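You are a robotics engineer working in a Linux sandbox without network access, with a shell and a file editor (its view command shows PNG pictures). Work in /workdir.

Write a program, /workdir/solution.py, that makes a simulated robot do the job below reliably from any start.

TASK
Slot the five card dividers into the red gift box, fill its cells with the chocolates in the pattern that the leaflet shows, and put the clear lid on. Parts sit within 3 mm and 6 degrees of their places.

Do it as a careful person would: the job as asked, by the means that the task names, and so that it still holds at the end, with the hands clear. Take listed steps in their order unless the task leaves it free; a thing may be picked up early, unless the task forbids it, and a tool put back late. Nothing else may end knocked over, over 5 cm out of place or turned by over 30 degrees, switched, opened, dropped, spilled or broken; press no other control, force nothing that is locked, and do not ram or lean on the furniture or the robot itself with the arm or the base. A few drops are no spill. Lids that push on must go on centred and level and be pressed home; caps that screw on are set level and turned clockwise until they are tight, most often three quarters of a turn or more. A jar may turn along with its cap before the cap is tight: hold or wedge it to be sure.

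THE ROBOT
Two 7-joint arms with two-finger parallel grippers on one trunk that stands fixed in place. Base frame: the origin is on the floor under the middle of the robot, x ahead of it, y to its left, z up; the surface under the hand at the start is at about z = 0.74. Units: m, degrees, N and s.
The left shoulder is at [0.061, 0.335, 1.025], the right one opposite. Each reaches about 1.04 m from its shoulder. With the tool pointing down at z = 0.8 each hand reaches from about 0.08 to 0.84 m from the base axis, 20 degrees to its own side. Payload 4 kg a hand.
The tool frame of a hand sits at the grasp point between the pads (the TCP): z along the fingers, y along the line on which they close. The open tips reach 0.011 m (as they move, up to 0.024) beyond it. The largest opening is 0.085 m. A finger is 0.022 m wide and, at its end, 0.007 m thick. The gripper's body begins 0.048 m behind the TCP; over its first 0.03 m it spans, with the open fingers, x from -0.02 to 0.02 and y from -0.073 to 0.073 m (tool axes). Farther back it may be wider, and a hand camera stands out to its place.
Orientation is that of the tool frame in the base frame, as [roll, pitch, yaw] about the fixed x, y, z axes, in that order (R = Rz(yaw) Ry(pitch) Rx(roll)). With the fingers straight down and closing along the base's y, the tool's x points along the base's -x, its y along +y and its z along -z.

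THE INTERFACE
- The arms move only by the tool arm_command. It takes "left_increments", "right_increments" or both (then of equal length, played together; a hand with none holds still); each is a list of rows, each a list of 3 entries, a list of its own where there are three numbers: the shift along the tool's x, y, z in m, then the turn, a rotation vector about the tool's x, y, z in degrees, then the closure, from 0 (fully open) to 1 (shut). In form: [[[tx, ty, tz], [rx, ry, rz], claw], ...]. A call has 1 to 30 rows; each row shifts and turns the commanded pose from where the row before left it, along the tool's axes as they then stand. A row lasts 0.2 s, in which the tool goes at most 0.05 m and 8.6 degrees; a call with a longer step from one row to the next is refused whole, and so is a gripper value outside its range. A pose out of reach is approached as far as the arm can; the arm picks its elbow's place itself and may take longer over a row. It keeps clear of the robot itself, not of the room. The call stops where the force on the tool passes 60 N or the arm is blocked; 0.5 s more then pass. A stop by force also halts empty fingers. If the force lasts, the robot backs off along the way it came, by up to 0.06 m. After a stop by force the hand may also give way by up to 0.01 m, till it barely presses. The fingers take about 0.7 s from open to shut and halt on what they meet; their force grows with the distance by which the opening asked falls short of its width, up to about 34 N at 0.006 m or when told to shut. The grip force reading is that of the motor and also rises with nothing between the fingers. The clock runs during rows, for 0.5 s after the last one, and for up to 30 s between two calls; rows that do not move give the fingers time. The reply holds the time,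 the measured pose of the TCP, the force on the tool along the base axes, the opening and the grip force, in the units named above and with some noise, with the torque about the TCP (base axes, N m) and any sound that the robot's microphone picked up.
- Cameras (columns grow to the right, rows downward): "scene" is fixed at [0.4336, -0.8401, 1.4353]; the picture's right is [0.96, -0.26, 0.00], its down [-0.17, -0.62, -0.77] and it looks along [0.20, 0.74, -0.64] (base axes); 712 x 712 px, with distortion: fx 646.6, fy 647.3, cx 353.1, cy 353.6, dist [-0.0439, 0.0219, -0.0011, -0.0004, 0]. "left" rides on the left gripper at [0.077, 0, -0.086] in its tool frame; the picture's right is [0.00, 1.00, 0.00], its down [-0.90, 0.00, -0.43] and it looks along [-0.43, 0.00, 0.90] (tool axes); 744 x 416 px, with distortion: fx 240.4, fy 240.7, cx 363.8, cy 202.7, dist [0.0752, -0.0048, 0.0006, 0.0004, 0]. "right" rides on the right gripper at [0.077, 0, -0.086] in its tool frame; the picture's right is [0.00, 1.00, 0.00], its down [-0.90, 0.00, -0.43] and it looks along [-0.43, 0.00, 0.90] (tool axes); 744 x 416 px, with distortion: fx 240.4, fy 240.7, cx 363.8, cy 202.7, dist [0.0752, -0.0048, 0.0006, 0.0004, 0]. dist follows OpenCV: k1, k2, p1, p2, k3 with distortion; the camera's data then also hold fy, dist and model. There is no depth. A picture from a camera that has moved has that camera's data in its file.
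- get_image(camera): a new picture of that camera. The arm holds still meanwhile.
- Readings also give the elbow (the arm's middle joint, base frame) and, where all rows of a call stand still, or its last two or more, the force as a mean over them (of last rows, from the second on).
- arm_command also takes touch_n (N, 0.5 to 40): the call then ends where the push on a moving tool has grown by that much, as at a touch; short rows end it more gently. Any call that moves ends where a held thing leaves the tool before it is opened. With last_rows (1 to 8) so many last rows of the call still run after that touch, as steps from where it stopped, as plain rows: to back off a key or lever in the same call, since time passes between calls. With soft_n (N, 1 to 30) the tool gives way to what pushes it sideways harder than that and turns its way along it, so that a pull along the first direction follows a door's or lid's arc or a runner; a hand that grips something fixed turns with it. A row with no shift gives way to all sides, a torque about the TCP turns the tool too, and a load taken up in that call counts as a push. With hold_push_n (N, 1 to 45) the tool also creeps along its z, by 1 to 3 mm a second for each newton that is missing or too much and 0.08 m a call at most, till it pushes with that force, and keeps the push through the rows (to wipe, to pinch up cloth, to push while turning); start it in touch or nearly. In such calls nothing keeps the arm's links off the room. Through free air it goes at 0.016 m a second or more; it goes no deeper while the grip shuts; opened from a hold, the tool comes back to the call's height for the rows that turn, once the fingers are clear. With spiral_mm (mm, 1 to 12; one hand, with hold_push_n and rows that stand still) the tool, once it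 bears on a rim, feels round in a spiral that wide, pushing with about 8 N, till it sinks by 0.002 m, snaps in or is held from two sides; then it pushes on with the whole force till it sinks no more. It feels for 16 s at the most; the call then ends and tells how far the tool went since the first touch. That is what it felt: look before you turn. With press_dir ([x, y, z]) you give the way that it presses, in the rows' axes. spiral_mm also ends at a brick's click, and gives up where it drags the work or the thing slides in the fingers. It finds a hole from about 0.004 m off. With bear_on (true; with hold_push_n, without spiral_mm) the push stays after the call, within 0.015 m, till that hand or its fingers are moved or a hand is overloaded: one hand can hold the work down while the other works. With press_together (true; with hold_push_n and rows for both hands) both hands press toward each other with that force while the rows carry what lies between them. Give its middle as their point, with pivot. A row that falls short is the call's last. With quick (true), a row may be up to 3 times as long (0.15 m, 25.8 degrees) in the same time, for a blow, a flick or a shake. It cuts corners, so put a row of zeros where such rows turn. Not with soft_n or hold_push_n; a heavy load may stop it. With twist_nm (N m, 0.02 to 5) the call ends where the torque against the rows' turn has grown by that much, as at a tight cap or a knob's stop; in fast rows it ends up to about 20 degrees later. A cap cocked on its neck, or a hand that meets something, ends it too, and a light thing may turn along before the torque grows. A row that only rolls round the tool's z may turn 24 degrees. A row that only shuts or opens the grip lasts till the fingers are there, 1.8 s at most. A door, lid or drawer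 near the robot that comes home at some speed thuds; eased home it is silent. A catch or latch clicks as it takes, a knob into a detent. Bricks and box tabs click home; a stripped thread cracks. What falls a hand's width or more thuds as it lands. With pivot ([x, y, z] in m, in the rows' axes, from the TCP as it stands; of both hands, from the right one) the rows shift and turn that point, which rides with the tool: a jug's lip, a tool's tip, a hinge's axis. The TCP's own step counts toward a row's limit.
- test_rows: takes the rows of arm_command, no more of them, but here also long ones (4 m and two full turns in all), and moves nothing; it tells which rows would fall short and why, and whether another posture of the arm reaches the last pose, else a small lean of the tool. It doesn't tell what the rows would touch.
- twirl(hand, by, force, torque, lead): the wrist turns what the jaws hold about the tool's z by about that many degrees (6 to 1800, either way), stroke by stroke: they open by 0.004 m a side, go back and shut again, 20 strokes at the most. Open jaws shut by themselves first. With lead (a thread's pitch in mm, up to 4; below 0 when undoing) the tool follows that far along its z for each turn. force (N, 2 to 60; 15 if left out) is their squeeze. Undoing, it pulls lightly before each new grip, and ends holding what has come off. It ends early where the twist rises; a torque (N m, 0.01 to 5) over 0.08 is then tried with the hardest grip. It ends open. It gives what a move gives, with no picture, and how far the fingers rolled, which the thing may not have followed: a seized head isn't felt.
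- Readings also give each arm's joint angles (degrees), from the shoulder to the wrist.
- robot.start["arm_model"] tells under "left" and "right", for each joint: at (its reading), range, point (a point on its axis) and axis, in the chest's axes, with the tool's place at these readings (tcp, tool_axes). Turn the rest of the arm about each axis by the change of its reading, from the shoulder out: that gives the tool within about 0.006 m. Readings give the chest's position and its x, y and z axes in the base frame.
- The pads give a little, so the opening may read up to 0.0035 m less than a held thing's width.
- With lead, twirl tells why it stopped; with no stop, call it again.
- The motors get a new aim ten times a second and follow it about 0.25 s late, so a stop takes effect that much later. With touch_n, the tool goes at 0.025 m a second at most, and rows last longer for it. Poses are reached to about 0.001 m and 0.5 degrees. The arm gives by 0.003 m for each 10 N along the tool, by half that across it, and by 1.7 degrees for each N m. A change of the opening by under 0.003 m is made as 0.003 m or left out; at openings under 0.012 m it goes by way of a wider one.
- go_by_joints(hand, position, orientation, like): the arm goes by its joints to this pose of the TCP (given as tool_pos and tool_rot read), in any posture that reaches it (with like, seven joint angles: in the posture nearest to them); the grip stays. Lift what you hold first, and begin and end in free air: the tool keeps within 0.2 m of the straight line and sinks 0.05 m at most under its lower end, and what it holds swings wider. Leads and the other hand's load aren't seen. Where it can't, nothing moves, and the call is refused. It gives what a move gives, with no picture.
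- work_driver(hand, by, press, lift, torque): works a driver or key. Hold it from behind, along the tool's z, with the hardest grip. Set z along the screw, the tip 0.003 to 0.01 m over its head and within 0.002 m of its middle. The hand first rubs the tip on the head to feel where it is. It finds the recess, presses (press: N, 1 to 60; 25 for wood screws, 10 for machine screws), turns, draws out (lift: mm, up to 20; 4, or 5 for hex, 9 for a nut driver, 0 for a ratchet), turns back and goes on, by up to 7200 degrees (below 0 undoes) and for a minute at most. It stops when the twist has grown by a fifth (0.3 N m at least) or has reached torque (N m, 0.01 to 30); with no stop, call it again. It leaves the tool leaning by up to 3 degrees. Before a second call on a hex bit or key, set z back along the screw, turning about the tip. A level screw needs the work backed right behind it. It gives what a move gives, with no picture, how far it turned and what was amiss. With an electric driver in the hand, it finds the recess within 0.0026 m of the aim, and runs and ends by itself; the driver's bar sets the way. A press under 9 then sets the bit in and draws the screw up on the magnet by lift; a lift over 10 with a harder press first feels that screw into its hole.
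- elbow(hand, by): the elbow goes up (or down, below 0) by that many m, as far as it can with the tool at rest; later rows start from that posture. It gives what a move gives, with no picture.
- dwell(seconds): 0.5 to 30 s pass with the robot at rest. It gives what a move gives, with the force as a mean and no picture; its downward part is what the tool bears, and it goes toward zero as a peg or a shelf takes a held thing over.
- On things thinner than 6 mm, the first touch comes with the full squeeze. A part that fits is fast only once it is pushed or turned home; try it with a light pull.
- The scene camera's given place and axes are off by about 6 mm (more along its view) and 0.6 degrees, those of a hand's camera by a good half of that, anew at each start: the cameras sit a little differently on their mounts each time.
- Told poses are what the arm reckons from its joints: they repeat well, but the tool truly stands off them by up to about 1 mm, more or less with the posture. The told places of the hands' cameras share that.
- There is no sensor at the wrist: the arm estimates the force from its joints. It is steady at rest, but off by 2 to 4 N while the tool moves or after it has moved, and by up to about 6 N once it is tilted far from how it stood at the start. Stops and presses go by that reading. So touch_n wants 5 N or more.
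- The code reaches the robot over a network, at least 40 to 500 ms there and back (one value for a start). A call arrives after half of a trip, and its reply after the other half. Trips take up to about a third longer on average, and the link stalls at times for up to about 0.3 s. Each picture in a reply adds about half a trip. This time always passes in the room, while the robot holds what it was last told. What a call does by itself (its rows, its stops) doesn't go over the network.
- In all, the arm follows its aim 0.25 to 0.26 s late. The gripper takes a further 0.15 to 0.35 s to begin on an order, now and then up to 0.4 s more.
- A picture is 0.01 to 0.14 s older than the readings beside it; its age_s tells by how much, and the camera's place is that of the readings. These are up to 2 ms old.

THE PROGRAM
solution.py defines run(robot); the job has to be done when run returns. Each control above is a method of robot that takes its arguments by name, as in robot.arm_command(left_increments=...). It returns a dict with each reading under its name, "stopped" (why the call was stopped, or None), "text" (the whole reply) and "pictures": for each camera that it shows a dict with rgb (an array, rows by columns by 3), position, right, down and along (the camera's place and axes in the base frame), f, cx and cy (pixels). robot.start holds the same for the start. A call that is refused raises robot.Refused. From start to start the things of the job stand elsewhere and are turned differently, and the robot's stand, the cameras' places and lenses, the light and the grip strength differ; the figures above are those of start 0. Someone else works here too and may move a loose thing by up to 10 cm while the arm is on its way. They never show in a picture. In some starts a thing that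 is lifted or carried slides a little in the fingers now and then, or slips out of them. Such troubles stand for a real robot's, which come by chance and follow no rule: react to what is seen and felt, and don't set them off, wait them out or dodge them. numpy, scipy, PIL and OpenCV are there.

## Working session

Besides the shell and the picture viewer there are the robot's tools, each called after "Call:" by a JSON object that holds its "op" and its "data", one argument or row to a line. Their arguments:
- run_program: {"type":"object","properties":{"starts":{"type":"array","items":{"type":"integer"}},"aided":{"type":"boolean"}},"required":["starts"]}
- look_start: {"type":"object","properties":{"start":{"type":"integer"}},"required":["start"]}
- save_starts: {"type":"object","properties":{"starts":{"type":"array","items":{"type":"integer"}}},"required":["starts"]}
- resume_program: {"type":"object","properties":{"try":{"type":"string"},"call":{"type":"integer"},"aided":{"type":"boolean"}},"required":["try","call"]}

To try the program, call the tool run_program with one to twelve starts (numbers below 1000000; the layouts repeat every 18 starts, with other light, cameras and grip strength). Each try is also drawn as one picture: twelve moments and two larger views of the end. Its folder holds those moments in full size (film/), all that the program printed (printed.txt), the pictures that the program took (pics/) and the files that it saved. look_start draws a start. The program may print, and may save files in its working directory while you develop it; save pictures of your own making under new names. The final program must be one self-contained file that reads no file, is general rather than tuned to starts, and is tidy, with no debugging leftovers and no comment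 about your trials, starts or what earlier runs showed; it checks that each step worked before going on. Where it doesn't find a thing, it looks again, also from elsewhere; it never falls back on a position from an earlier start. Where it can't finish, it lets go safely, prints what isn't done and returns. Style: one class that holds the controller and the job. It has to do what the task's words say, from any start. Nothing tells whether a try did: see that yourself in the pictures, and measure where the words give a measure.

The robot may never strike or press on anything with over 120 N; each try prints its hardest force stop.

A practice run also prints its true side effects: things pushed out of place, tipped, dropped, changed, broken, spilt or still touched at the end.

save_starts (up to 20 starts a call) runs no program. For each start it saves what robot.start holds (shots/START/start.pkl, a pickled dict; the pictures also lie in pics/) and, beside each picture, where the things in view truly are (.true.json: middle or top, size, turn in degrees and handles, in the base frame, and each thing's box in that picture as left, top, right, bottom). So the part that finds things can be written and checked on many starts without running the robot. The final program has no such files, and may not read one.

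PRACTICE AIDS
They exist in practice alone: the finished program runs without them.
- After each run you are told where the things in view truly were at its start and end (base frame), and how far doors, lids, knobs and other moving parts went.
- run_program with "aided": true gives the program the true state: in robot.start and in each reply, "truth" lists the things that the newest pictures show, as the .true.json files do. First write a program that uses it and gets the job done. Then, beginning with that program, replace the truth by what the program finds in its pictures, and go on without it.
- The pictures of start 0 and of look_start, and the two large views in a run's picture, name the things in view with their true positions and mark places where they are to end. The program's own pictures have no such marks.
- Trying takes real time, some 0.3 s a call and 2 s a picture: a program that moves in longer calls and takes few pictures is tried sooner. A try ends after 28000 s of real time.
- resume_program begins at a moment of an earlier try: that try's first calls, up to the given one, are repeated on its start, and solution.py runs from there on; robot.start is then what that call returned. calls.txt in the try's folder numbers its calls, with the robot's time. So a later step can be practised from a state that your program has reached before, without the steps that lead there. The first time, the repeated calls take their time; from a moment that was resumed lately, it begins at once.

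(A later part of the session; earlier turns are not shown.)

View /workdir/v/a.jpg

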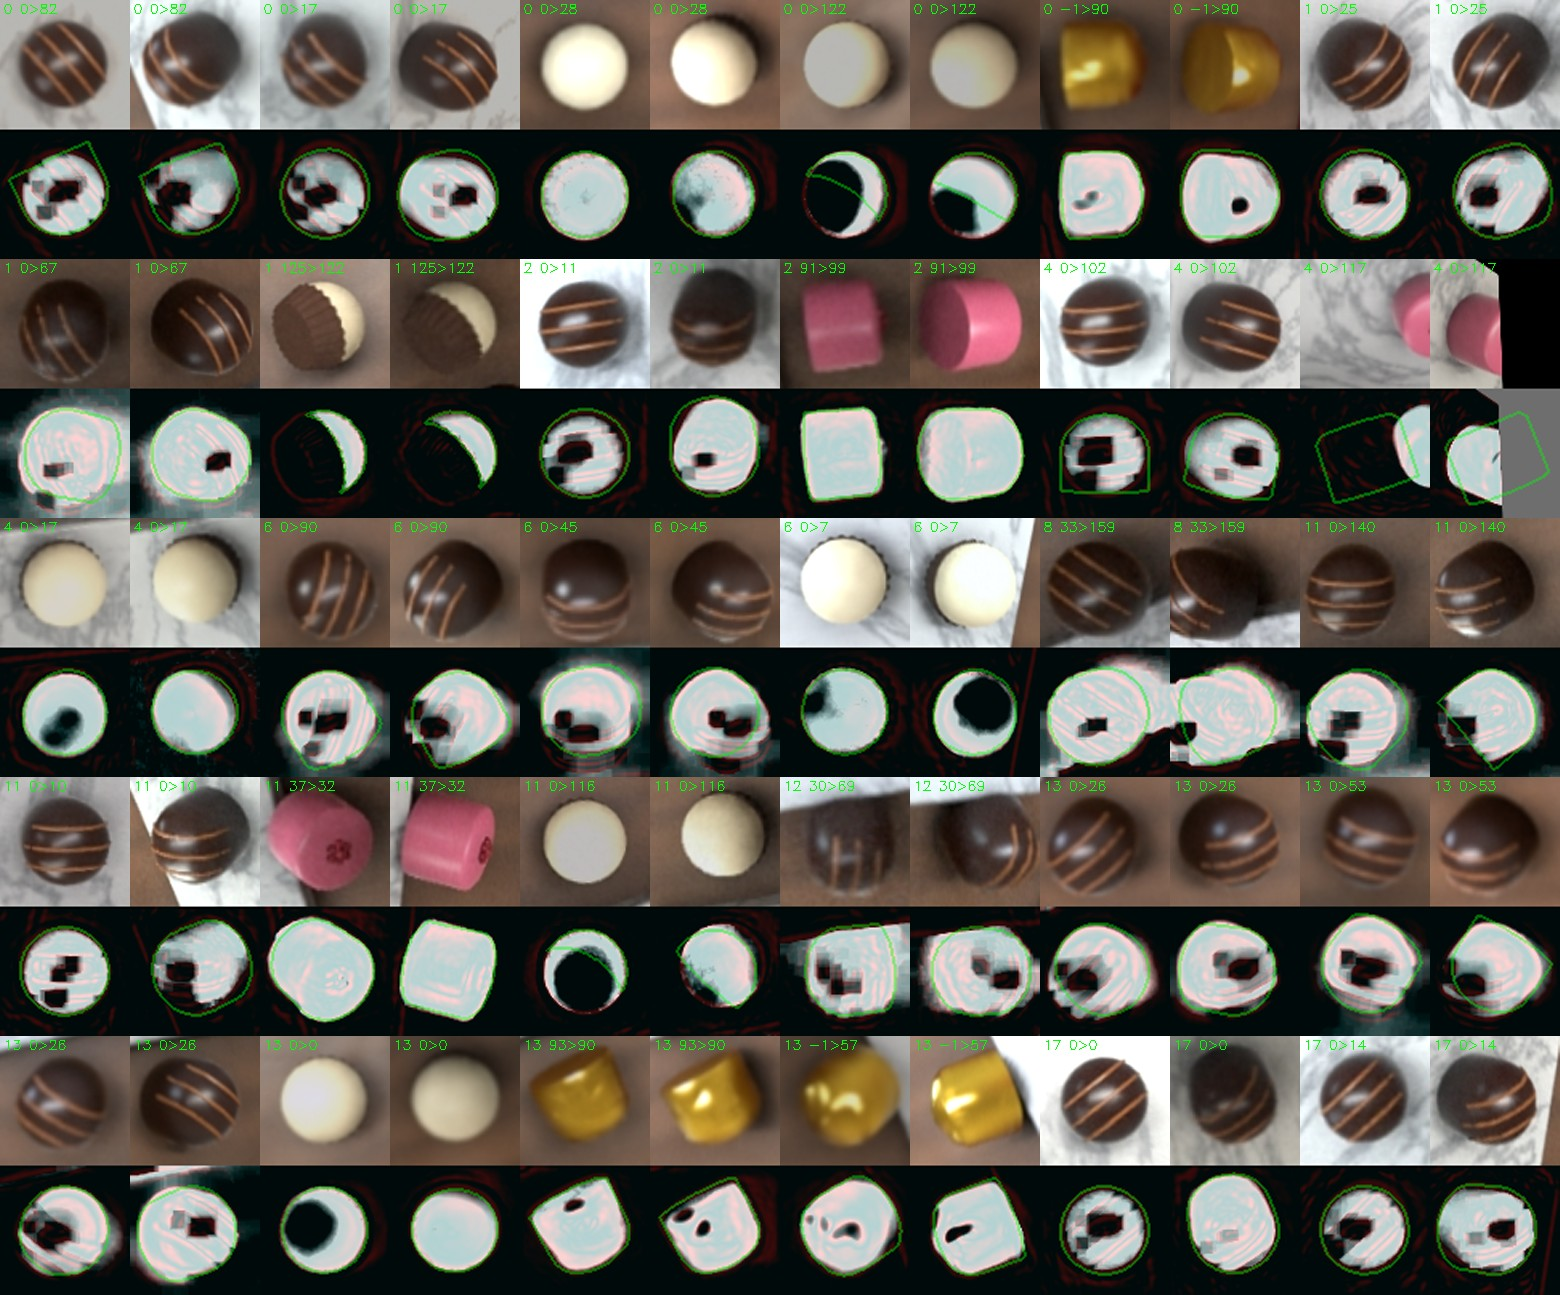

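```bash
cd /workdir && ls -la src dev && cat src/a_head.py src/b_view.py
```

```text
dev:
total 104
drwxr-xr-x 2 agent agent 4096 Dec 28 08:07 .
drwxr-xr-x 9 agent agent 4096 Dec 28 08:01 ..
-rw-r--r-- 1 agent agent 3036 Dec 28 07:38 base.py
-rw-r--r-- 1 agent agent 3495 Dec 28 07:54 c1.py
-rw-r--r-- 1 agent agent 3438 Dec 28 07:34 cal1.py
-rw-r--r-- 1 agent agent 1001 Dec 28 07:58 data.py
-rw-r--r-- 1 agent agent  144 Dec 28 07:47 dump.py
-rw-r--r-- 1 agent agent 1511 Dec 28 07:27 e1.py
-rw-r--r-- 1 agent agent 2086 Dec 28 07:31 e2.py
-rw-r--r-- 1 agent agent 1348 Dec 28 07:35 e3.py
-rw-r--r-- 1 agent agent 1932 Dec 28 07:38 e4.py
-rw-r--r-- 1 agent agent 1672 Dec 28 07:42 e5.py
-rw-r--r-- 1 agent agent  630 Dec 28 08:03 lib.py
-rw-r--r-- 1 agent agent 1055 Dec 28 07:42 lid0.py
-rw-r--r-- 1 agent agent  768 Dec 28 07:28 mont.py
-rw-r--r-- 1 agent agent 1603 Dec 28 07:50 prof.py
-rw-r--r-- 1 agent agent  936 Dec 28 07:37 rack0.py
-rw-r--r-- 1 agent agent 1376 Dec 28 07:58 t1.py
-rw-r--r-- 1 agent agent 2453 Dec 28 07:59 t2.py
-rw-r--r-- 1 agent agent 1003 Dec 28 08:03 t3.py
-rw-r--r-- 1 agent agent 1001 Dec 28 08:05 t4.py
-rw-r--r-- 1 agent agent 1768 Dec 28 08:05 t5.py
-rw-r--r-- 1 agent agent  933 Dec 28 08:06 t6.py
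-rw-r--r-- 1 agent agent 2326 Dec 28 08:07 t7.py
-rw-r--r-- 1 agent agent  240 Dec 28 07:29 truth.py
-rw-r--r-- 1 agent agent 2883 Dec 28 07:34 vis0.py

src:
total 36
drwxr-xr-x 2 agent agent 4096 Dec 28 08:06 .
drwxr-xr-x 9 agent agent 4096 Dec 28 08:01 ..
-rw-r--r-- 1 agent agent 1998 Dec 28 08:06 a_head.py
-rw-r--r-- 1 agent agent 5963 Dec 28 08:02 b_view.py
-rw-r--r-- 1 agent agent 5171 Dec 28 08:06 c_box.py
-rw-r--r-- 1 agent agent 6103 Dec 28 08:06 d_choc.py
"""Fills a gift box: five card dividers, twelve chocolates as on the leaflet, and the lid."""
from itertools import product
from types import SimpleNamespace

import cv2
import numpy as np
from scipy.optimize import least_squares
from scipy.spatial.transform import Rotation

# The robot. Lengths are in metres and angles in degrees throughout.
SHOULDER = {'left': np.array([0.061, 0.335, 1.025]), 'right': np.array([0.061, -0.335, 1.025])}
UPPER_ARM, FOREARM, HAND = 0.421, 0.314, 0.3095
FULL_OPENING = 0.0853
FINGER_WIDTH = 0.022

# The things. Heights count from the table.
TABLE = 0.74
TABLE_RGB = np.array([127.0, 100.0, 83.0])
PURPLE = np.array([0.77, -2.0, 1.23])    # a blend of r, g, b that is zero on wood and on grey
BOX_INSIDE = np.array([0.080, 0.060])
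BOX_OUTSIDE = np.array([0.0827, 0.0627])
BOX_FLANGE = np.array([0.0905, 0.0705])
BOX_FLOOR, BOX_RIM = 0.004, 0.022
UP = np.array([0.0, 0.0, 1.0])


# ---------------------------------------------------------------- geometry

def unit(v):
    return v / np.linalg.norm(v, axis=-1, keepdims=True)


def heading(yaw):
    """The level unit vector at this yaw."""
    return np.array([np.cos(np.radians(yaw)), np.sin(np.radians(yaw)), 0.0])


def yaw_of(v):
    return np.degrees(np.arctan2(v[1], v[0]))


def wrap(angle, period=360):
    return (angle + period / 2) % period - period / 2


def turned(yaw):
    """The axes of a thing that stands upright at this yaw."""
    return np.column_stack([heading(yaw), heading(yaw + 90), UP])


def tool_axes(yaw, tilt=0.0):
    """Fingers down, the camera behind them looking toward yaw; tilt swings the tips that way."""
    c, s = np.cos(np.radians(tilt)), np.sin(np.radians(tilt))
    return turned(yaw) @ np.array([[-c, 0, s], [0, 1, 0], [-s, 0, -c]])


def tip_reach(opening):
    """How far the fingertips stand beyond the tool point."""
    return np.interp(opening, [0.017, 0.029, 0.038, 0.051, 0.068, 0.085],
                     [0.0242, 0.0237, 0.0227, 0.0205, 0.0167, 0.0106])


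# ---------------------------------------------------------------- pictures

def make_view(picture, tool_pos, tool_rot, opening, mount):
    """A picture, levelled on the table's colour, with its camera and the pixels the hand hides."""
    rgb = picture['rgb'].astype(np.float32)
    coarse = rgb[::3, ::3].reshape(-1, 3)
    r, g, b = coarse.T
    wood = (r > 1.12 * g) & (r < 1.6 * g) & (g > 1.03 * b) & (g < 1.6 * b) & (g > 35)
    if wood.sum() > 500:
        rgb *= (TABLE_RGB / np.median(coarse[wood], axis=0)).astype(np.float32)
    axes = np.column_stack([picture['right'], picture['down'], picture['along']])
    view = SimpleNamespace(
        rgb=rgb, told=(np.array(picture['position']), Rotation.from_matrix(axes).as_matrix()),
        focal=np.array([picture['f'], picture.get('fy', picture['f'])]),
        centre=np.array([picture['cx'], picture['cy']]),
        dist=np.array(picture.get('dist', np.zeros(5)), float))
    set_mount(view, mount)

    view.clear = np.ones(rgb.shape[:2], np.float32)
    tip, gap = tip_reach(opening), opening / 2
    parts = [[(0.016, -0.022, 0.022, -0.053), (0.034, -0.036, 0.036, -0.069)]]
    for side in (-1, 1):
        pad = (0.011, side * gap, side * (gap + 0.008), tip)
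        heel = (0.012, side * gap, side * (gap + 0.016), tip - 0.038)
        joint = (0.016, side * (gap + 0.002), side * (gap + 0.028), tip - 0.046)
        root = (0.020, side * 0.011, side * (gap / 4 + 0.055), -0.068)
        parts += [[pad, heel], [joint, root]]
    for part in parts:
        corners = [(sign * x, y, z) for x, *ys, z in part for y in ys for sign in (-1, 1)]
        pixels = project(view, np.array(corners) @ tool_rot.T + tool_pos)
        cv2.fillConvexPoly(view.clear, cv2.convexHull(np.int32(np.round(pixels))), 0)
    return view


def set_mount(view, mount):
    """Corrects the told camera pose by a shift and a rotation vector in the camera's axes."""
    position, axes = view.told
    view.eye = position + axes @ mount[:3]
    view.axes = axes @ Rotation.from_rotvec(mount[3:]).as_matrix()


def project(view, points):
    q = (points - view.eye) @ view.axes
    depth = np.maximum(q[..., 2], 1e-3)
    x, y = q[..., 0] / depth, q[..., 1] / depth
    r2 = np.minimum(x * x + y * y, 4.0)
    k1, k2, p1, p2, k3 = view.dist
    bend = 1 + r2 * (k1 + r2 * (k2 + r2 * k3))
    bent = np.stack([x * bend + 2 * p1 * x * y + p2 * (r2 + 2 * x * x),
                     y * bend + 2 * p2 * x * y + p1 * (r2 + 2 * y * y)], axis=-1)
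    return np.clip(bent * view.focal + view.centre, -2e4, 2e4)


def on_level(view, pixels, z):
    """Where the rays through these pixels meet the level plane at z."""
    (fx, fy), (cx, cy) = view.focal, view.centre
    matrix = np.array([[fx, 0, cx], [0, fy, cy], [0, 0, 1]])
    flat = cv2.undistortPoints(np.reshape(pixels, (-1, 1, 2)).astype(float), matrix, view.dist)[:, 0]
    rays = np.column_stack([flat, np.ones(len(flat))]) @ view.axes.T
    return view.eye + rays * ((z - view.eye[2]) / np.minimum(rays[:, 2:], -1e-3))


def sample(image, pixels):
    grid = pixels.reshape(len(pixels), -1, 2).astype(np.float32)
    values = cv2.remap(image, grid[..., 0], grid[..., 1], cv2.INTER_LINEAR)
    return values.reshape(pixels.shape[:-1] + image.shape[2:])


def colours_at(view, points):
    """The colours seen at these points, and how freely each is seen (0 to 1)."""
    pixels = project(view, points)
    return sample(view.rgb, pixels), sample(view.clear, pixels)


def ramp(x, none, full):
    return np.clip((x - none) / (full - none), 0, 1)


def likeness(rgb, kind):
    """How much each colour is that of this kind of thing, from 0 to 1."""
    r, g, b = np.moveaxis(rgb + 3, -1, 0)
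    warm, blue = np.log(r / g), np.log(b / g)
    purple = warm + 1.26 * blue    # zero on wood and on grey, below zero on yellow
    if kind == 'red':
        return ramp(purple, 0.16, 0.36) * ramp(r, 25, 40)
    if kind == 'pink':
        return ramp(purple, 0.22, 0.5) * ramp(r, 55, 85)
    if kind == 'berry':
        return ramp(warm, 0.8, 1.15)
    if kind == 'gold':
        return ramp(purple, -0.3, -0.8) * ramp(r, 30, 50)
    if kind == 'yellow':
        return ramp(purple, -0.2, -0.45) * ramp(r, 45, 65)
    if kind == 'white':
        return ramp(purple, -0.04, -0.13) * ramp(warm, 0.2, 0.13) * ramp(g, 80, 130) * ramp(purple, -0.55, -0.35)
    if kind == 'dark':
        return ramp(g, 78, 50) * ramp(purple, 0.45, 0.3) * ramp(purple, -0.6, -0.3)
    if kind == 'pale':
        return ramp(warm, 0.2, 0.1) * ramp(g, 110, 150) * ramp(purple, -0.45, -0.3)
    return ramp(abs(purple), 0.16, 0.09) * ramp(warm, 0.05, 0.12) * ramp(g, 38, 55) * ramp(g, 190, 160)


PLAN_STEP = 0.002
PLAN = np.dstack(np.meshgrid(np.arange(0.2, 1.05, PLAN_STEP), np.arange(-0.62, 0.62, PLAN_STEP)))


def plan_of(views, kind, z):
    """The table from above: the likeness to a kind at height z, and where it was seen at all."""
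    points = np.dstack([PLAN, np.full(PLAN.shape[:2], z)])
    total, weight = 0, 0
    for view in views:
        rgb, clear = colours_at(view, points)
        steep = clear * ramp(unit(view.eye - points)[..., 2], 0.42, 1.0) ** 2
        total, weight = total + steep * likeness(rgb, kind), weight + steep
    return np.float32(total / np.maximum(weight, 1e-6)), np.float32(weight > 1e-4)


def best_match(plan, stencil):
    """The place, yaw and score at which stencil(along, across) answers most on the plan."""
    span = np.arange(-55, 56) * PLAN_STEP
    grid = np.dstack(np.meshgrid(span, span))
    found = []
    for yaw in range(0, 180, 4):
        along, across = np.moveaxis(abs(grid @ turned(yaw)[:2, :2]), -1, 0)
        answer = cv2.filter2D(plan, -1, np.float32(stencil(along, across)), borderType=cv2.BORDER_CONSTANT)
        _, score, _, (col, row) = cv2.minMaxLoc(answer)
        found.append((score, *PLAN[row, col], yaw))
    score, *pose = max(found)
    return np.array(pose), score


def share(mask):
    return mask / mask.sum()
```

```bash
cd /workdir && cat src/c_box.py src/d_choc.py
```

```text
# ---------------------------------------------------------------- the box

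def in_box(box, points):
    """Points given in the frame of a thing at the pose (x, y, z, yaw), in the base frame."""
    return np.asarray(points) @ turned(box[3]).T + box[:3]


def rough_box(views):
    def stencil(along, across):
        out = np.maximum(along - BOX_INSIDE[0], across - BOX_INSIDE[1])
        return (share(abs(out - 0.005) < 0.005) - share(abs(out + 0.016) < 0.004) / 2
                - share(abs(out - 0.024) < 0.004) / 2)
    (x, y, yaw), score = best_match(plan_of(views, 'red', TABLE + 0.008)[0], stencil)
    return np.array([x, y, TABLE, yaw]) if score > 0.33 else None


def box_outline(view, box, with_rim):
    """Points on the box's outline, and on the inside of its rim, with the way into the red."""
    eye = (view.eye - box[:3]) @ turned(box[3])
    points, ways = [], []
    for axis, sign in product((0, 1), (-1, 1)):
        out = np.eye(3)[axis] * sign
        far, wall = eye @ out, BOX_OUTSIDE[axis]
        shadow = wall + (wall - far) * (BOX_RIM - BOX_FLOOR) / (eye[2] - BOX_RIM)
        if shadow > BOX_FLANGE[axis]:
            borders = [(BOX_OUTSIDE, BOX_RIM, -1)]
        else:
            borders = [(BOX_FLANGE, BOX_FLOOR, -1)]
        for size, height, way in borders + [(BOX_INSIDE, BOX_RIM, 1)] * with_rim:
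            for along in np.linspace(-0.9, 0.9, 28) * size[1 - axis]:
                points.append(out * size[axis] + np.eye(3)[1 - axis] * along + UP * height)
                ways.append(out * way)
    return np.array(points), np.array(ways)


def box_edges(view, box, reach):
    """Finds those borders within reach pixels: their points, pixels and normals."""
    points, ways = box_outline(view, box, with_rim=reach <= 3)
    seen = project(view, in_box(box, points))
    tangent = unit(project(view, in_box(box, points + 1e-3 * np.cross(ways, UP))) - seen + 1e-9)
    normal = tangent[:, ::-1] * [1, -1]
    normal *= np.sign(np.sum(normal * (project(view, in_box(box, points + 1e-3 * ways)) - seen), 1))[:, None]
    steps = np.arange(-reach - 2.5, reach + 2.6, 0.5)
    pixels = (seen[:, None, None] + normal[:, None, None] * steps[:, None, None]
              + tangent[:, None, None] * np.arange(-2, 3)[:, None])
    rgb, clear = sample(view.rgb, pixels).mean(2), sample(view.clear, pixels).min(2)

    purple = rgb @ PURPLE
    rise = purple[:, 4:] - purple[:, :-4]
    outermost = ramp(purple[:, :-4], 45, 15) if reach > 3 else 1
    at = np.argmax((rise * outermost)[:, 3:-3], axis=1) + 3
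    rows, near = np.arange(len(points)), np.arange(-3, 4)
    peak = rise[rows[:, None], at[:, None] + near]
    peak = np.maximum(peak - 0.5 * peak[:, 3:4], 0) + 1e-9
    offset = steps[at + 2] + peak @ (near * 0.5) / peak.sum(1) + 0.45    # blur widens the narrow rim
    good = ((rise[rows, at] > 8) & (likeness(rgb[rows, at + 5], 'red') > 0.5)
            & (clear[rows, at - 3] > 0.9) & (clear[rows, at + 5] > 0.9))
    in_sight = (sample(view.clear, seen[:, None]) > 0.9).sum()
    return points[good], (seen + normal * offset[:, None])[good], normal[good], in_sight


def fit_outlines(views, x, scale, poses, prior, reaches):
    """Fits x so that the boxes poses(x), one a view, lie on their edges. None if they will not."""
    def misses(x):
        return np.concatenate([np.sum((project(view, in_box(box, points)) - pixels) * normals, 1)
                               for view, box, (points, pixels, normals, _) in zip(views, poses(x), edges)])

    def cost(x):
        miss = misses(x) / (reach / 5)
        return np.concatenate([0.4 * miss / (1 + miss ** 2) ** 0.27, prior(x)])

    for reach in reaches:
        edges = [box_edges(view, box, reach) for view, box in zip(views, poses(x))]
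        if min(len(e[0]) for e in edges) < 20:
            return None
        x = least_squares(cost, x, x_scale=scale, max_nfev=15).x
    agreed = abs(misses(x)) < 1.0
    on_ends = np.concatenate([abs(e[0][:, 0]) > BOX_INSIDE[0] - 1e-6 for e in edges])
    enough = agreed.sum() > 0.4 * sum(e[3] for e in edges)
    return x if enough and min(agreed[on_ends].sum(), agreed[~on_ends].sum()) >= 8 else None


def fit_box(view, box, reaches=(12, 6, 3, 2)):
    """The box's pose as this picture shows it, or None if it is not near the given one."""
    return fit_outlines([view], np.array([*box[:2], TABLE, box[3]]), [1e-3, 1e-3, 1e-3, 0.5],
                        lambda x: [x], lambda x: (x[2:3] - TABLE) / 0.001, reaches)


def fit_mount(views, box):
    """The box's pose and the camera's mount, from pictures at different turns of the hand."""
    scale = np.array([1e-3, 1e-3, 1e-4, 0.5] + [4e-3] * 3 + [6e-3] * 3 + [6e-4] * 3 * len(views))
    start = np.concatenate([box, np.zeros(len(scale) - 4)])
    start[2] = TABLE
    weight = np.where(np.isin(np.arange(len(scale)), (0, 1, 3)), 0, 1 / scale)

    def poses(x):
        for view in views:
            set_mount(view, x[4:10])
        return [x[:4] + [*play, 0] for play in x[10:].reshape(-1, 3)]

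    x = fit_outlines(views, start, scale, poses, lambda x: (x - start) * weight, (20, 12, 6, 3, 2))
    return (None, None) if x is None else (x[:4], x[4:10])


# ---------------------------------------------------------------- chocolates

def dome(radius, shoulder, top, squareness=2.0):
    """A profile of (radius, height) pairs in mm: an upright side, rounded off from the shoulder on."""
    t = np.linspace(0, np.pi / 2, 7)
    rounded = np.clip([np.cos(t), np.sin(t)], 0, 1) ** (2 / squareness)
    return [(radius, 0), *zip(radius * rounded[0], shoulder + (top - shoulder) * rounded[1])]


def lathe(profile):
    """The points of a turned profile, about the middle of a chocolate."""
    return np.array([heading(a) * r + UP * h for r, h in profile for a in range(0, 360, 15)]) / 1e3 - UP * MIDDLE


MIDDLE, RADIUS = 0.0115, 0.0137
BODY = {'dark': lathe(dome(13.7, 12, 23.5)), 'gold': lathe(dome(13.3, 13, 23, 2.6)),
        'pink': lathe([(13.6, 0), (13.6, 18.5), (12, 20.3)]),
        'white': lathe([(13, 8.5)] + dome(13.3, 11, 24.2)[1:])}
BERRY = lathe([(4.2, 20.3), (3, 22)])
CUP = lathe([(11, 0), (13.4, 8.5)])
PATCH_STEP = 0.0005
LEANS = np.array([heading(a) * np.sin(t) + UP * np.cos(t) for t in np.radians(np.arange(0, 181, 15))
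                  for a in np.linspace(0, 360, max(1, int(24 * np.sin(t))), endpoint=False)])


def rough_chocolates(views):
    """Everything in these pictures that may be a chocolate, the likeliest first."""
    span = np.arange(-13, 14) * PLAN_STEP
    away = np.hypot(*np.meshgrid(span, span))
    found = []
    for view, kind in product(views, BODY):
        plan, seen = plan_of([view], kind, TABLE + 0.017)
        core, ring = (cv2.filter2D(np.dstack([plan, seen]), -1, np.float32(share(mask)))
                      for mask in (away < 0.011, abs(away - 0.023) < 0.003))
        score = (core[..., 0] - 2 * ring[..., 0]) * (ring[..., 1] > 0.75) * (core[..., 1] > 0.95)
        peaks = (score > 0.35) & (score == cv2.dilate(score, np.ones((13, 13))))
        for row, col in np.argwhere(peaks):
            weights = plan[max(row - 9, 0):row + 10, max(col - 9, 0):col + 10]
            places = PLAN[max(row - 9, 0):row + 10, max(col - 9, 0):col + 10]
            middle = np.append(np.tensordot(weights, places, 2) / weights.sum(), TABLE + 0.017)
            found.append(SimpleNamespace(kind=kind, middle=middle, score=score[row, col] * unit(view.eye - middle)[2]))
    kept = []
    for spot in sorted(found, key=lambda spot: -spot.score):
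        if all(np.linalg.norm(spot.middle - other.middle) > 0.022 for other in kept):
            kept.append(spot)
    return kept


def chocolate_patch(view, kind, middle, reach):
    """A square-on close-up round a point: evidence for the body, for its outline and for a berry."""
    sight = unit(middle - view.eye)
    across = unit(np.cross(view.axes[:, 1], sight))
    axes = np.column_stack([across, np.cross(sight, across), sight])
    half = 40 + round(reach / PATCH_STEP)
    grid = np.dstack(np.meshgrid(*[np.arange(-half, half + 1) * PATCH_STEP] * 2))
    rgb, clear = colours_at(view, middle + grid @ axes[:, :2].T)
    body = likeness(rgb, kind)
    if kind == 'dark':
        body = cv2.morphologyEx(body, cv2.MORPH_CLOSE, np.ones((7, 7)))
    smooth = cv2.GaussianBlur(np.log(rgb + 25), (0, 0), 1.0)
    outward = unit(grid + 1e-9)
    slope = np.gradient(smooth, axis=1) * outward[..., :1] + np.gradient(smooth, axis=0) * outward[..., 1:]
    outline = np.linalg.norm(slope, axis=-1)
    outline /= np.maximum(cv2.dilate(outline, np.ones((7, 7))), 0.08)
    berry = (likeness(rgb, 'berry') - 0.15) * (kind == 'pink')
    evidence = np.dstack([2 * body - 1, outline - 0.4, berry]) * clear[..., None]
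    return np.float32(evidence), axes, np.linalg.norm(middle - view.eye)


def chocolate_stencil(kind, axis, axes, distance):
    """What that evidence should be for a chocolate whose top points along axis."""
    side = unit(np.cross(axis, [1.0, 0.013, 0.007]))
    turn = np.column_stack([side, np.cross(axis, side), axis]).T @ axes
    facing = -turn[2, 2]

    def drawn(part):
        q = part @ turn
        hull = cv2.convexHull(np.int32((q[:, :2] / (1 + q[:, 2:] / distance) / PATCH_STEP * 0.985 + 40) * 16))
        return cv2.fillConvexPoly(np.zeros((81, 81), np.float32), hull, 1, shift=4)

    body = drawn(BODY[kind])
    if kind == 'white' and facing < 0:
        body *= 1 - drawn(CUP)
    outline = np.hypot(*np.gradient(body))
    berry = drawn(BERRY) * (facing > 0.05)
    return np.dstack([body, 4 * outline, 3 * berry]) / np.float32(np.pi * (RADIUS / PATCH_STEP) ** 2)


def match_chocolate(views, kind, middle, leans, shifts):
    """The best score and middle for each lean, among the shifts of the given middle."""
    reach = np.linalg.norm(shifts, axis=1).max() + PATCH_STEP
    scores = np.zeros((len(leans), len(shifts)))
    for view in views:
        evidence, axes, distance = chocolate_patch(view, kind, middle, reach)
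        pixels = (shifts @ axes[:, :2] / PATCH_STEP + (len(evidence) - 81) / 2)[:, None]
        for row, axis in zip(scores, leans):
            answer = cv2.matchTemplate(evidence, chocolate_stencil(kind, axis, axes, distance), cv2.TM_CCORR)
            row += sample(answer, pixels)[:, 0] / len(views)
    return scores.max(1), middle + shifts[scores.argmax(1)]


def lattice(reach, step, axes=np.eye(3)):
    span = np.arange(-round(reach / step), round(reach / step) + 1) * step
    return np.array(list(product(span, repeat=len(axes)))) @ axes


def fit_chocolate(views, kind, middle):
    """The middle, axis and score of a chocolate that several pictures show near this point."""
    for reach, step in ((0.014, 0.001), (0.004, 0.0005)):
        middle = match_chocolate(views, kind, middle, [UP], lattice(reach, step))[1][0]
    scores, middles = match_chocolate(views, kind, middle, LEANS, lattice(0.005, 0.0005))
    best = np.argmax(scores)
    leans = np.vstack([UP, unit(LEANS[best] + lattice(0.15, 0.15))])
    middle = middles[best]
    scores, middles = match_chocolate(views, kind, middle, leans, lattice(0.003, 0.00025))
    best = np.argmax(scores)
    return SimpleNamespace(kind=kind, middle=middles[best], axis=leans[best], score=scores[best], up=scores[0], upm=middles[0])
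```

```bash
cd /workdir && cat dev/lib.py dev/data.py dev/t7.py dev/c1.py
```

```text
import sys,glob; sys.path.insert(0,'/workdir/dev')
from data import *
exec(''.join(open(f).read() for f in sorted(glob.glob('/workdir/src/*.py'))))
def V(s,mount=np.zeros(6)):
    h=s['cam']; l=s['last']
    v=make_view(s,np.array(l[h+'_tool_pos']),Rotation.from_euler('xyz',l[h+'_tool_rot'],degrees=True).as_matrix(),l[h+'_opening'],mount); v.tag=s.get('tag'); v.truth=s.get('truth'); return v
def tbox(s):
    t=[t for t in s['truth'] if 'box' in t['name']]; return np.array([*t[0]['centre'][:2],0.74,t[0]['yaw']]) if t else None
def berr(b,t): return None if b is None else np.round([*(b[:3]-t[:3])*1e3,wrap(b[3]-t[3],180)],1)
import pickle,glob,cv2,numpy as np
def runs(pats=('008','009')):
    out={}
    for p in pats:
        for d in glob.glob(f'/workdir/runs/{p}_start*'): out[int(d.split('start')[-1])]=d
    return dict(sorted(out.items()))
def load(d): return pickle.load(open(d+'/shots.pkl','rb'))
def grid(ims,cols,out,labels=None,sc=1,bgr=False):
    o=[]
    for i,im in enumerate(ims):
        im=np.clip(im,0,255).astype(np.uint8)
        if im.ndim==2: im=np.dstack([im]*3)
        im=np.ascontiguousarray(im if bgr else im[...,::-1])
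        if sc!=1: im=cv2.resize(im,None,fx=sc,fy=sc,interpolation=cv2.INTER_AREA if sc<1 else cv2.INTER_CUBIC)
        if labels: cv2.putText(im,str(labels[i]),(3,13),0,0.45,(0,255,0),1)
        o.append(im)
    H=max(i.shape[0] for i in o);W=max(i.shape[1] for i in o)
    o=[cv2.copyMakeBorder(i,0,H-i.shape[0],0,W-i.shape[1],0) for i in o]
    while len(o)%cols: o.append(o[0]*0)
    cv2.imwrite(out,np.vstack([np.hstack(o[k:k+cols]) for k in range(0,len(o),cols)]),[1,90])
from lib import *
import time
from multiprocessing import Pool
cv2.setNumThreads(1)
M=pickle.load(open('/workdir/v/mounts.pkl','rb'))
KN={'dark':'dark','raspberry':'pink','white':'white','gold':'gold'}
def one(a):
    k,d=a; S=load(d); W=[V(s,M[k,'right']) for s in S[12:21]]; out=[]
    T={}
    for s in S[12:21]:
        for t in s['truth']:
            if t['name'].split()[0] in KN: T[(t['name'],tuple(np.round(t['centre'],2)))]=t
    T=list(T.values())
    for c in rough_chocolates([V(s,M[k,'right']) for s in S[9:11]]):
        if c.kind=='gold' and c.score>0.55 and all(np.linalg.norm(c.middle-t['centre'])>0.02 for t in T): T.append(dict(name='gold',centre=c.middle,tilt=-1))
    for t in T:
        c=np.array(t['centre']); kind=KN[t['name'].split()[0]]
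        ok=[v for v in W if colours_at(v,(c+lattice(0.016,0.016))[:,None])[1].min()>0.9 and np.linalg.norm(v.eye-c)<0.27]
        ok.sort(key=lambda v:np.linalg.norm(v.eye-c)); ok=ok[:2]
        if len(ok)<2: continue
        t0=time.time(); f=fit_chocolate(ok,kind,c+[0.005,-0.004,0.004])
        out.append((kind,k,t['tilt'],np.degrees(np.arccos(f.axis[2])),f.score,f.up,(f.middle-c)*1e3,(f.upm-c)*1e3,time.time()-t0,f,ok))
    return out
R=sum(Pool(2).map(one,list(runs().items())),[])
for kind in BODY:
    U=[r for r in R if r[0]==kind and r[2]==0]
    if U: print(kind,len(U),'tilt',np.percentile([r[3] for r in U],[50,90,100]).round(),'score',np.percentile([r[4] for r in U],[0,10,50]).round(2),'gain',np.percentile([r[4]-r[5] for r in U],[50,90,100]).round(3),'err',np.mean([r[7] for r in U],0).round(1),np.std([r[7] for r in U],0).round(1),np.abs([r[7] for r in U]).max(0).round(1),'t %.1f'%U[0][8])
ims=[];lab=[]
for r in R:
    if r[2]>0 or r[3]>22 or r[4]<0.7:
        print(r[0],r[1],r[2],'->%.0f %.2f gain %.3f'%(r[3],r[4],r[4]-r[5]),r[6].round(1))
        for v in r[10]:
            f=r[9]; e,axes,dist=chocolate_patch(v,r[0],f.middle,0.0); st=chocolate_stencil(r[0],f.axis,axes,dist)
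            g=np.dstack(np.meshgrid(*[np.arange(-40,41)*PATCH_STEP]*2)); rgb=colours_at(v,f.middle+g@axes[:,:2].T)[0]
            o=(e[...,:1]*100+110)*np.ones(3); o[...,0]+=e[...,1]*80; o[st[...,1]>0]=o[st[...,1]>0]*0.6+[0,100,0]
            ims.append(np.vstack([rgb,o])); lab.append('%d %d>%d'%(r[1],r[2],r[3]))
grid(ims[:60],12,'/workdir/v/a.jpg',lab,1.6)
import numpy as np, cv2, pickle
from scipy.spatial.transform import Rotation as Rot
SH={'left':np.array([0.061,0.335,1.025]),'right':np.array([0.061,-0.335,1.025])}
def tool(yaw,tilt=0.0): return Rot.from_euler('ZY',[yaw,-tilt],degrees=True).as_matrix()@np.diag([-1.,1,-1])
def reach(h,p,yaw,tilt): return np.linalg.norm(np.array(p)-0.3095*tool(yaw,tilt)[:,2]-SH[h])
class B:
    def __init__(s,r):
        s.r=r; s.last=r.start; s.shots=[]; s.claw={'left':0.,'right':0.}
        s.aim={h:(np.array(s.last[h+'_tool_pos']),0.,0.) for h in SH}
    def rows(s,h,p,yaw,tilt,step=0.045):
        p0,y0,t0=s.aim[h]; p=np.array(p,float)
        n=int(np.ceil(max(1,np.linalg.norm(p-p0)/step,np.hypot(yaw-y0,tilt-t0)/8)))
        R=[tool(y0+(yaw-y0)*i/n,t0+(tilt-t0)*i/n) for i in range(n+1)]
        return [[(a.T@(p-p0)/n).tolist(),Rot.from_matrix(a.T@b).as_rotvec(degrees=True).tolist(),s.claw[h]] for a,b in zip(R,R[1:])]
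    def move(s,h,p,yaw,tilt=0.):
        rows=s.rows(h,p,yaw,tilt)
        while rows:
            s.last=s.r.arm_command(**{h+'_increments':rows[:30]}); rows=rows[30:]
            if s.last['stopped']: print('stopped',s.last['stopped'][:80])
        e=np.array(s.last[h+'_tool_pos'])-p; s.aim[h]=(np.array(p,float),yaw,tilt)
        if np.linalg.norm(e)>0.004: print('short',h,np.round(p,3),yaw,tilt,np.round(e*1e3)); s.aim[h]=(np.array(s.last[h+'_tool_pos']),yaw,tilt)
    def look(s,h,p,yaw,tilt,tag):
        p=np.array(p,float); d=1 if np.cos(np.radians(yaw)-np.arctan2(*(p-SH[h])[1::-1]))>0 else -1
        while reach(h,p,yaw,tilt)>0.715 and abs(tilt)<30: tilt+=d
        while reach(h,p,yaw,tilt)>0.715: p[:2]+=(SH[h]-p)[:2]*0.01
        s.move(h,p,yaw,tilt)
        r=s.r.get_image(camera=h); d=dict(r['pictures'][h]); d.update(tag=tag,cam=h,truth=r.get('truth'),aim=s.aim[h],last={k:v for k,v in s.last.items() if k not in('pictures','truth','text','arm_model')})
        s.shots.append(d); return r.get('truth') or []
def run(robot):
    b=B(robot); L,R='left','right'
    b.move(R,[0.4,-0.4,1.0],-60)
    T=b.look(L,[0.5,0.1,1.02],0,0,'survey')+b.look(L,[0.6,0.28,1.02],20,12,'survey')
    box=np.array([t for t in T if 'box' in t['name']][0]['centre'][:2])
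    D=[t for t in T if 'divider' in t['name']]; rc=np.mean([t['centre'][:2] for t in D],0); ry=D[0]['yaw']%180
    u=lambda a:np.array([np.cos(np.radians(a)),np.sin(np.radians(a))])
    for y in (10,90,170): b.look(L,[*(box+0.03*u(y)),0.85],y,0,'box')
    b.look(L,[0.74,0.17,0.9],168,-15,'lid'); b.look(L,[0.78,0.15,0.86],168,-15,'lid')
    b.look(L,[*(rc+0.02*u(ry)),0.87],ry,0,'rack')
    for t in D:
        if 'long' in t['name']: b.look(L,[*t['centre'][:2],0.83],ry,0,'divider'); break
    b.move(L,[0.4,0.45,1.0],90)
    b.look(R,[0.5,-0.2,1.02],-15,0,'survey'); b.look(R,[0.66,-0.2,1.0],-15,10,'survey')
    b.look(R,[0.72,-0.32,0.94],-20,25,'leaflet')
    for x,ys in [(0.76,(-0.38,-0.22,-0.06)),(0.64,(-0.06,-0.22,-0.38)),(0.52,(-0.38,-0.22,-0.06))]:
        for y in ys: b.look(R,[x,y,0.84],-25 if y<-0.3 else -10,0,'chocs')
    for y in (0,-70,-140): b.look(R,[*(box+0.03*u(y)),0.85],y,0,'box')
    if abs(box[0]-0.578)<0.002:
        b.move(R,[0.4,-0.1,0.9],-90)
        for p,y,t in [([0.35,0.0,0.77],-130,-50),([0.35,0.0,0.77],-220,-50),([0.35,-0.1,0.77],-90,-50),([0.9,0,0.8],-90,0),([0.4,-0.1,0.9],70,0)]:
            r=robot.test_rows(right_increments=b.rows(R,p,y,t)[:30]); print({k:v for k,v in r.items() if k not in('truth','pictures')})
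    pickle.dump(b.shots,open('shots.pkl','wb'))
```

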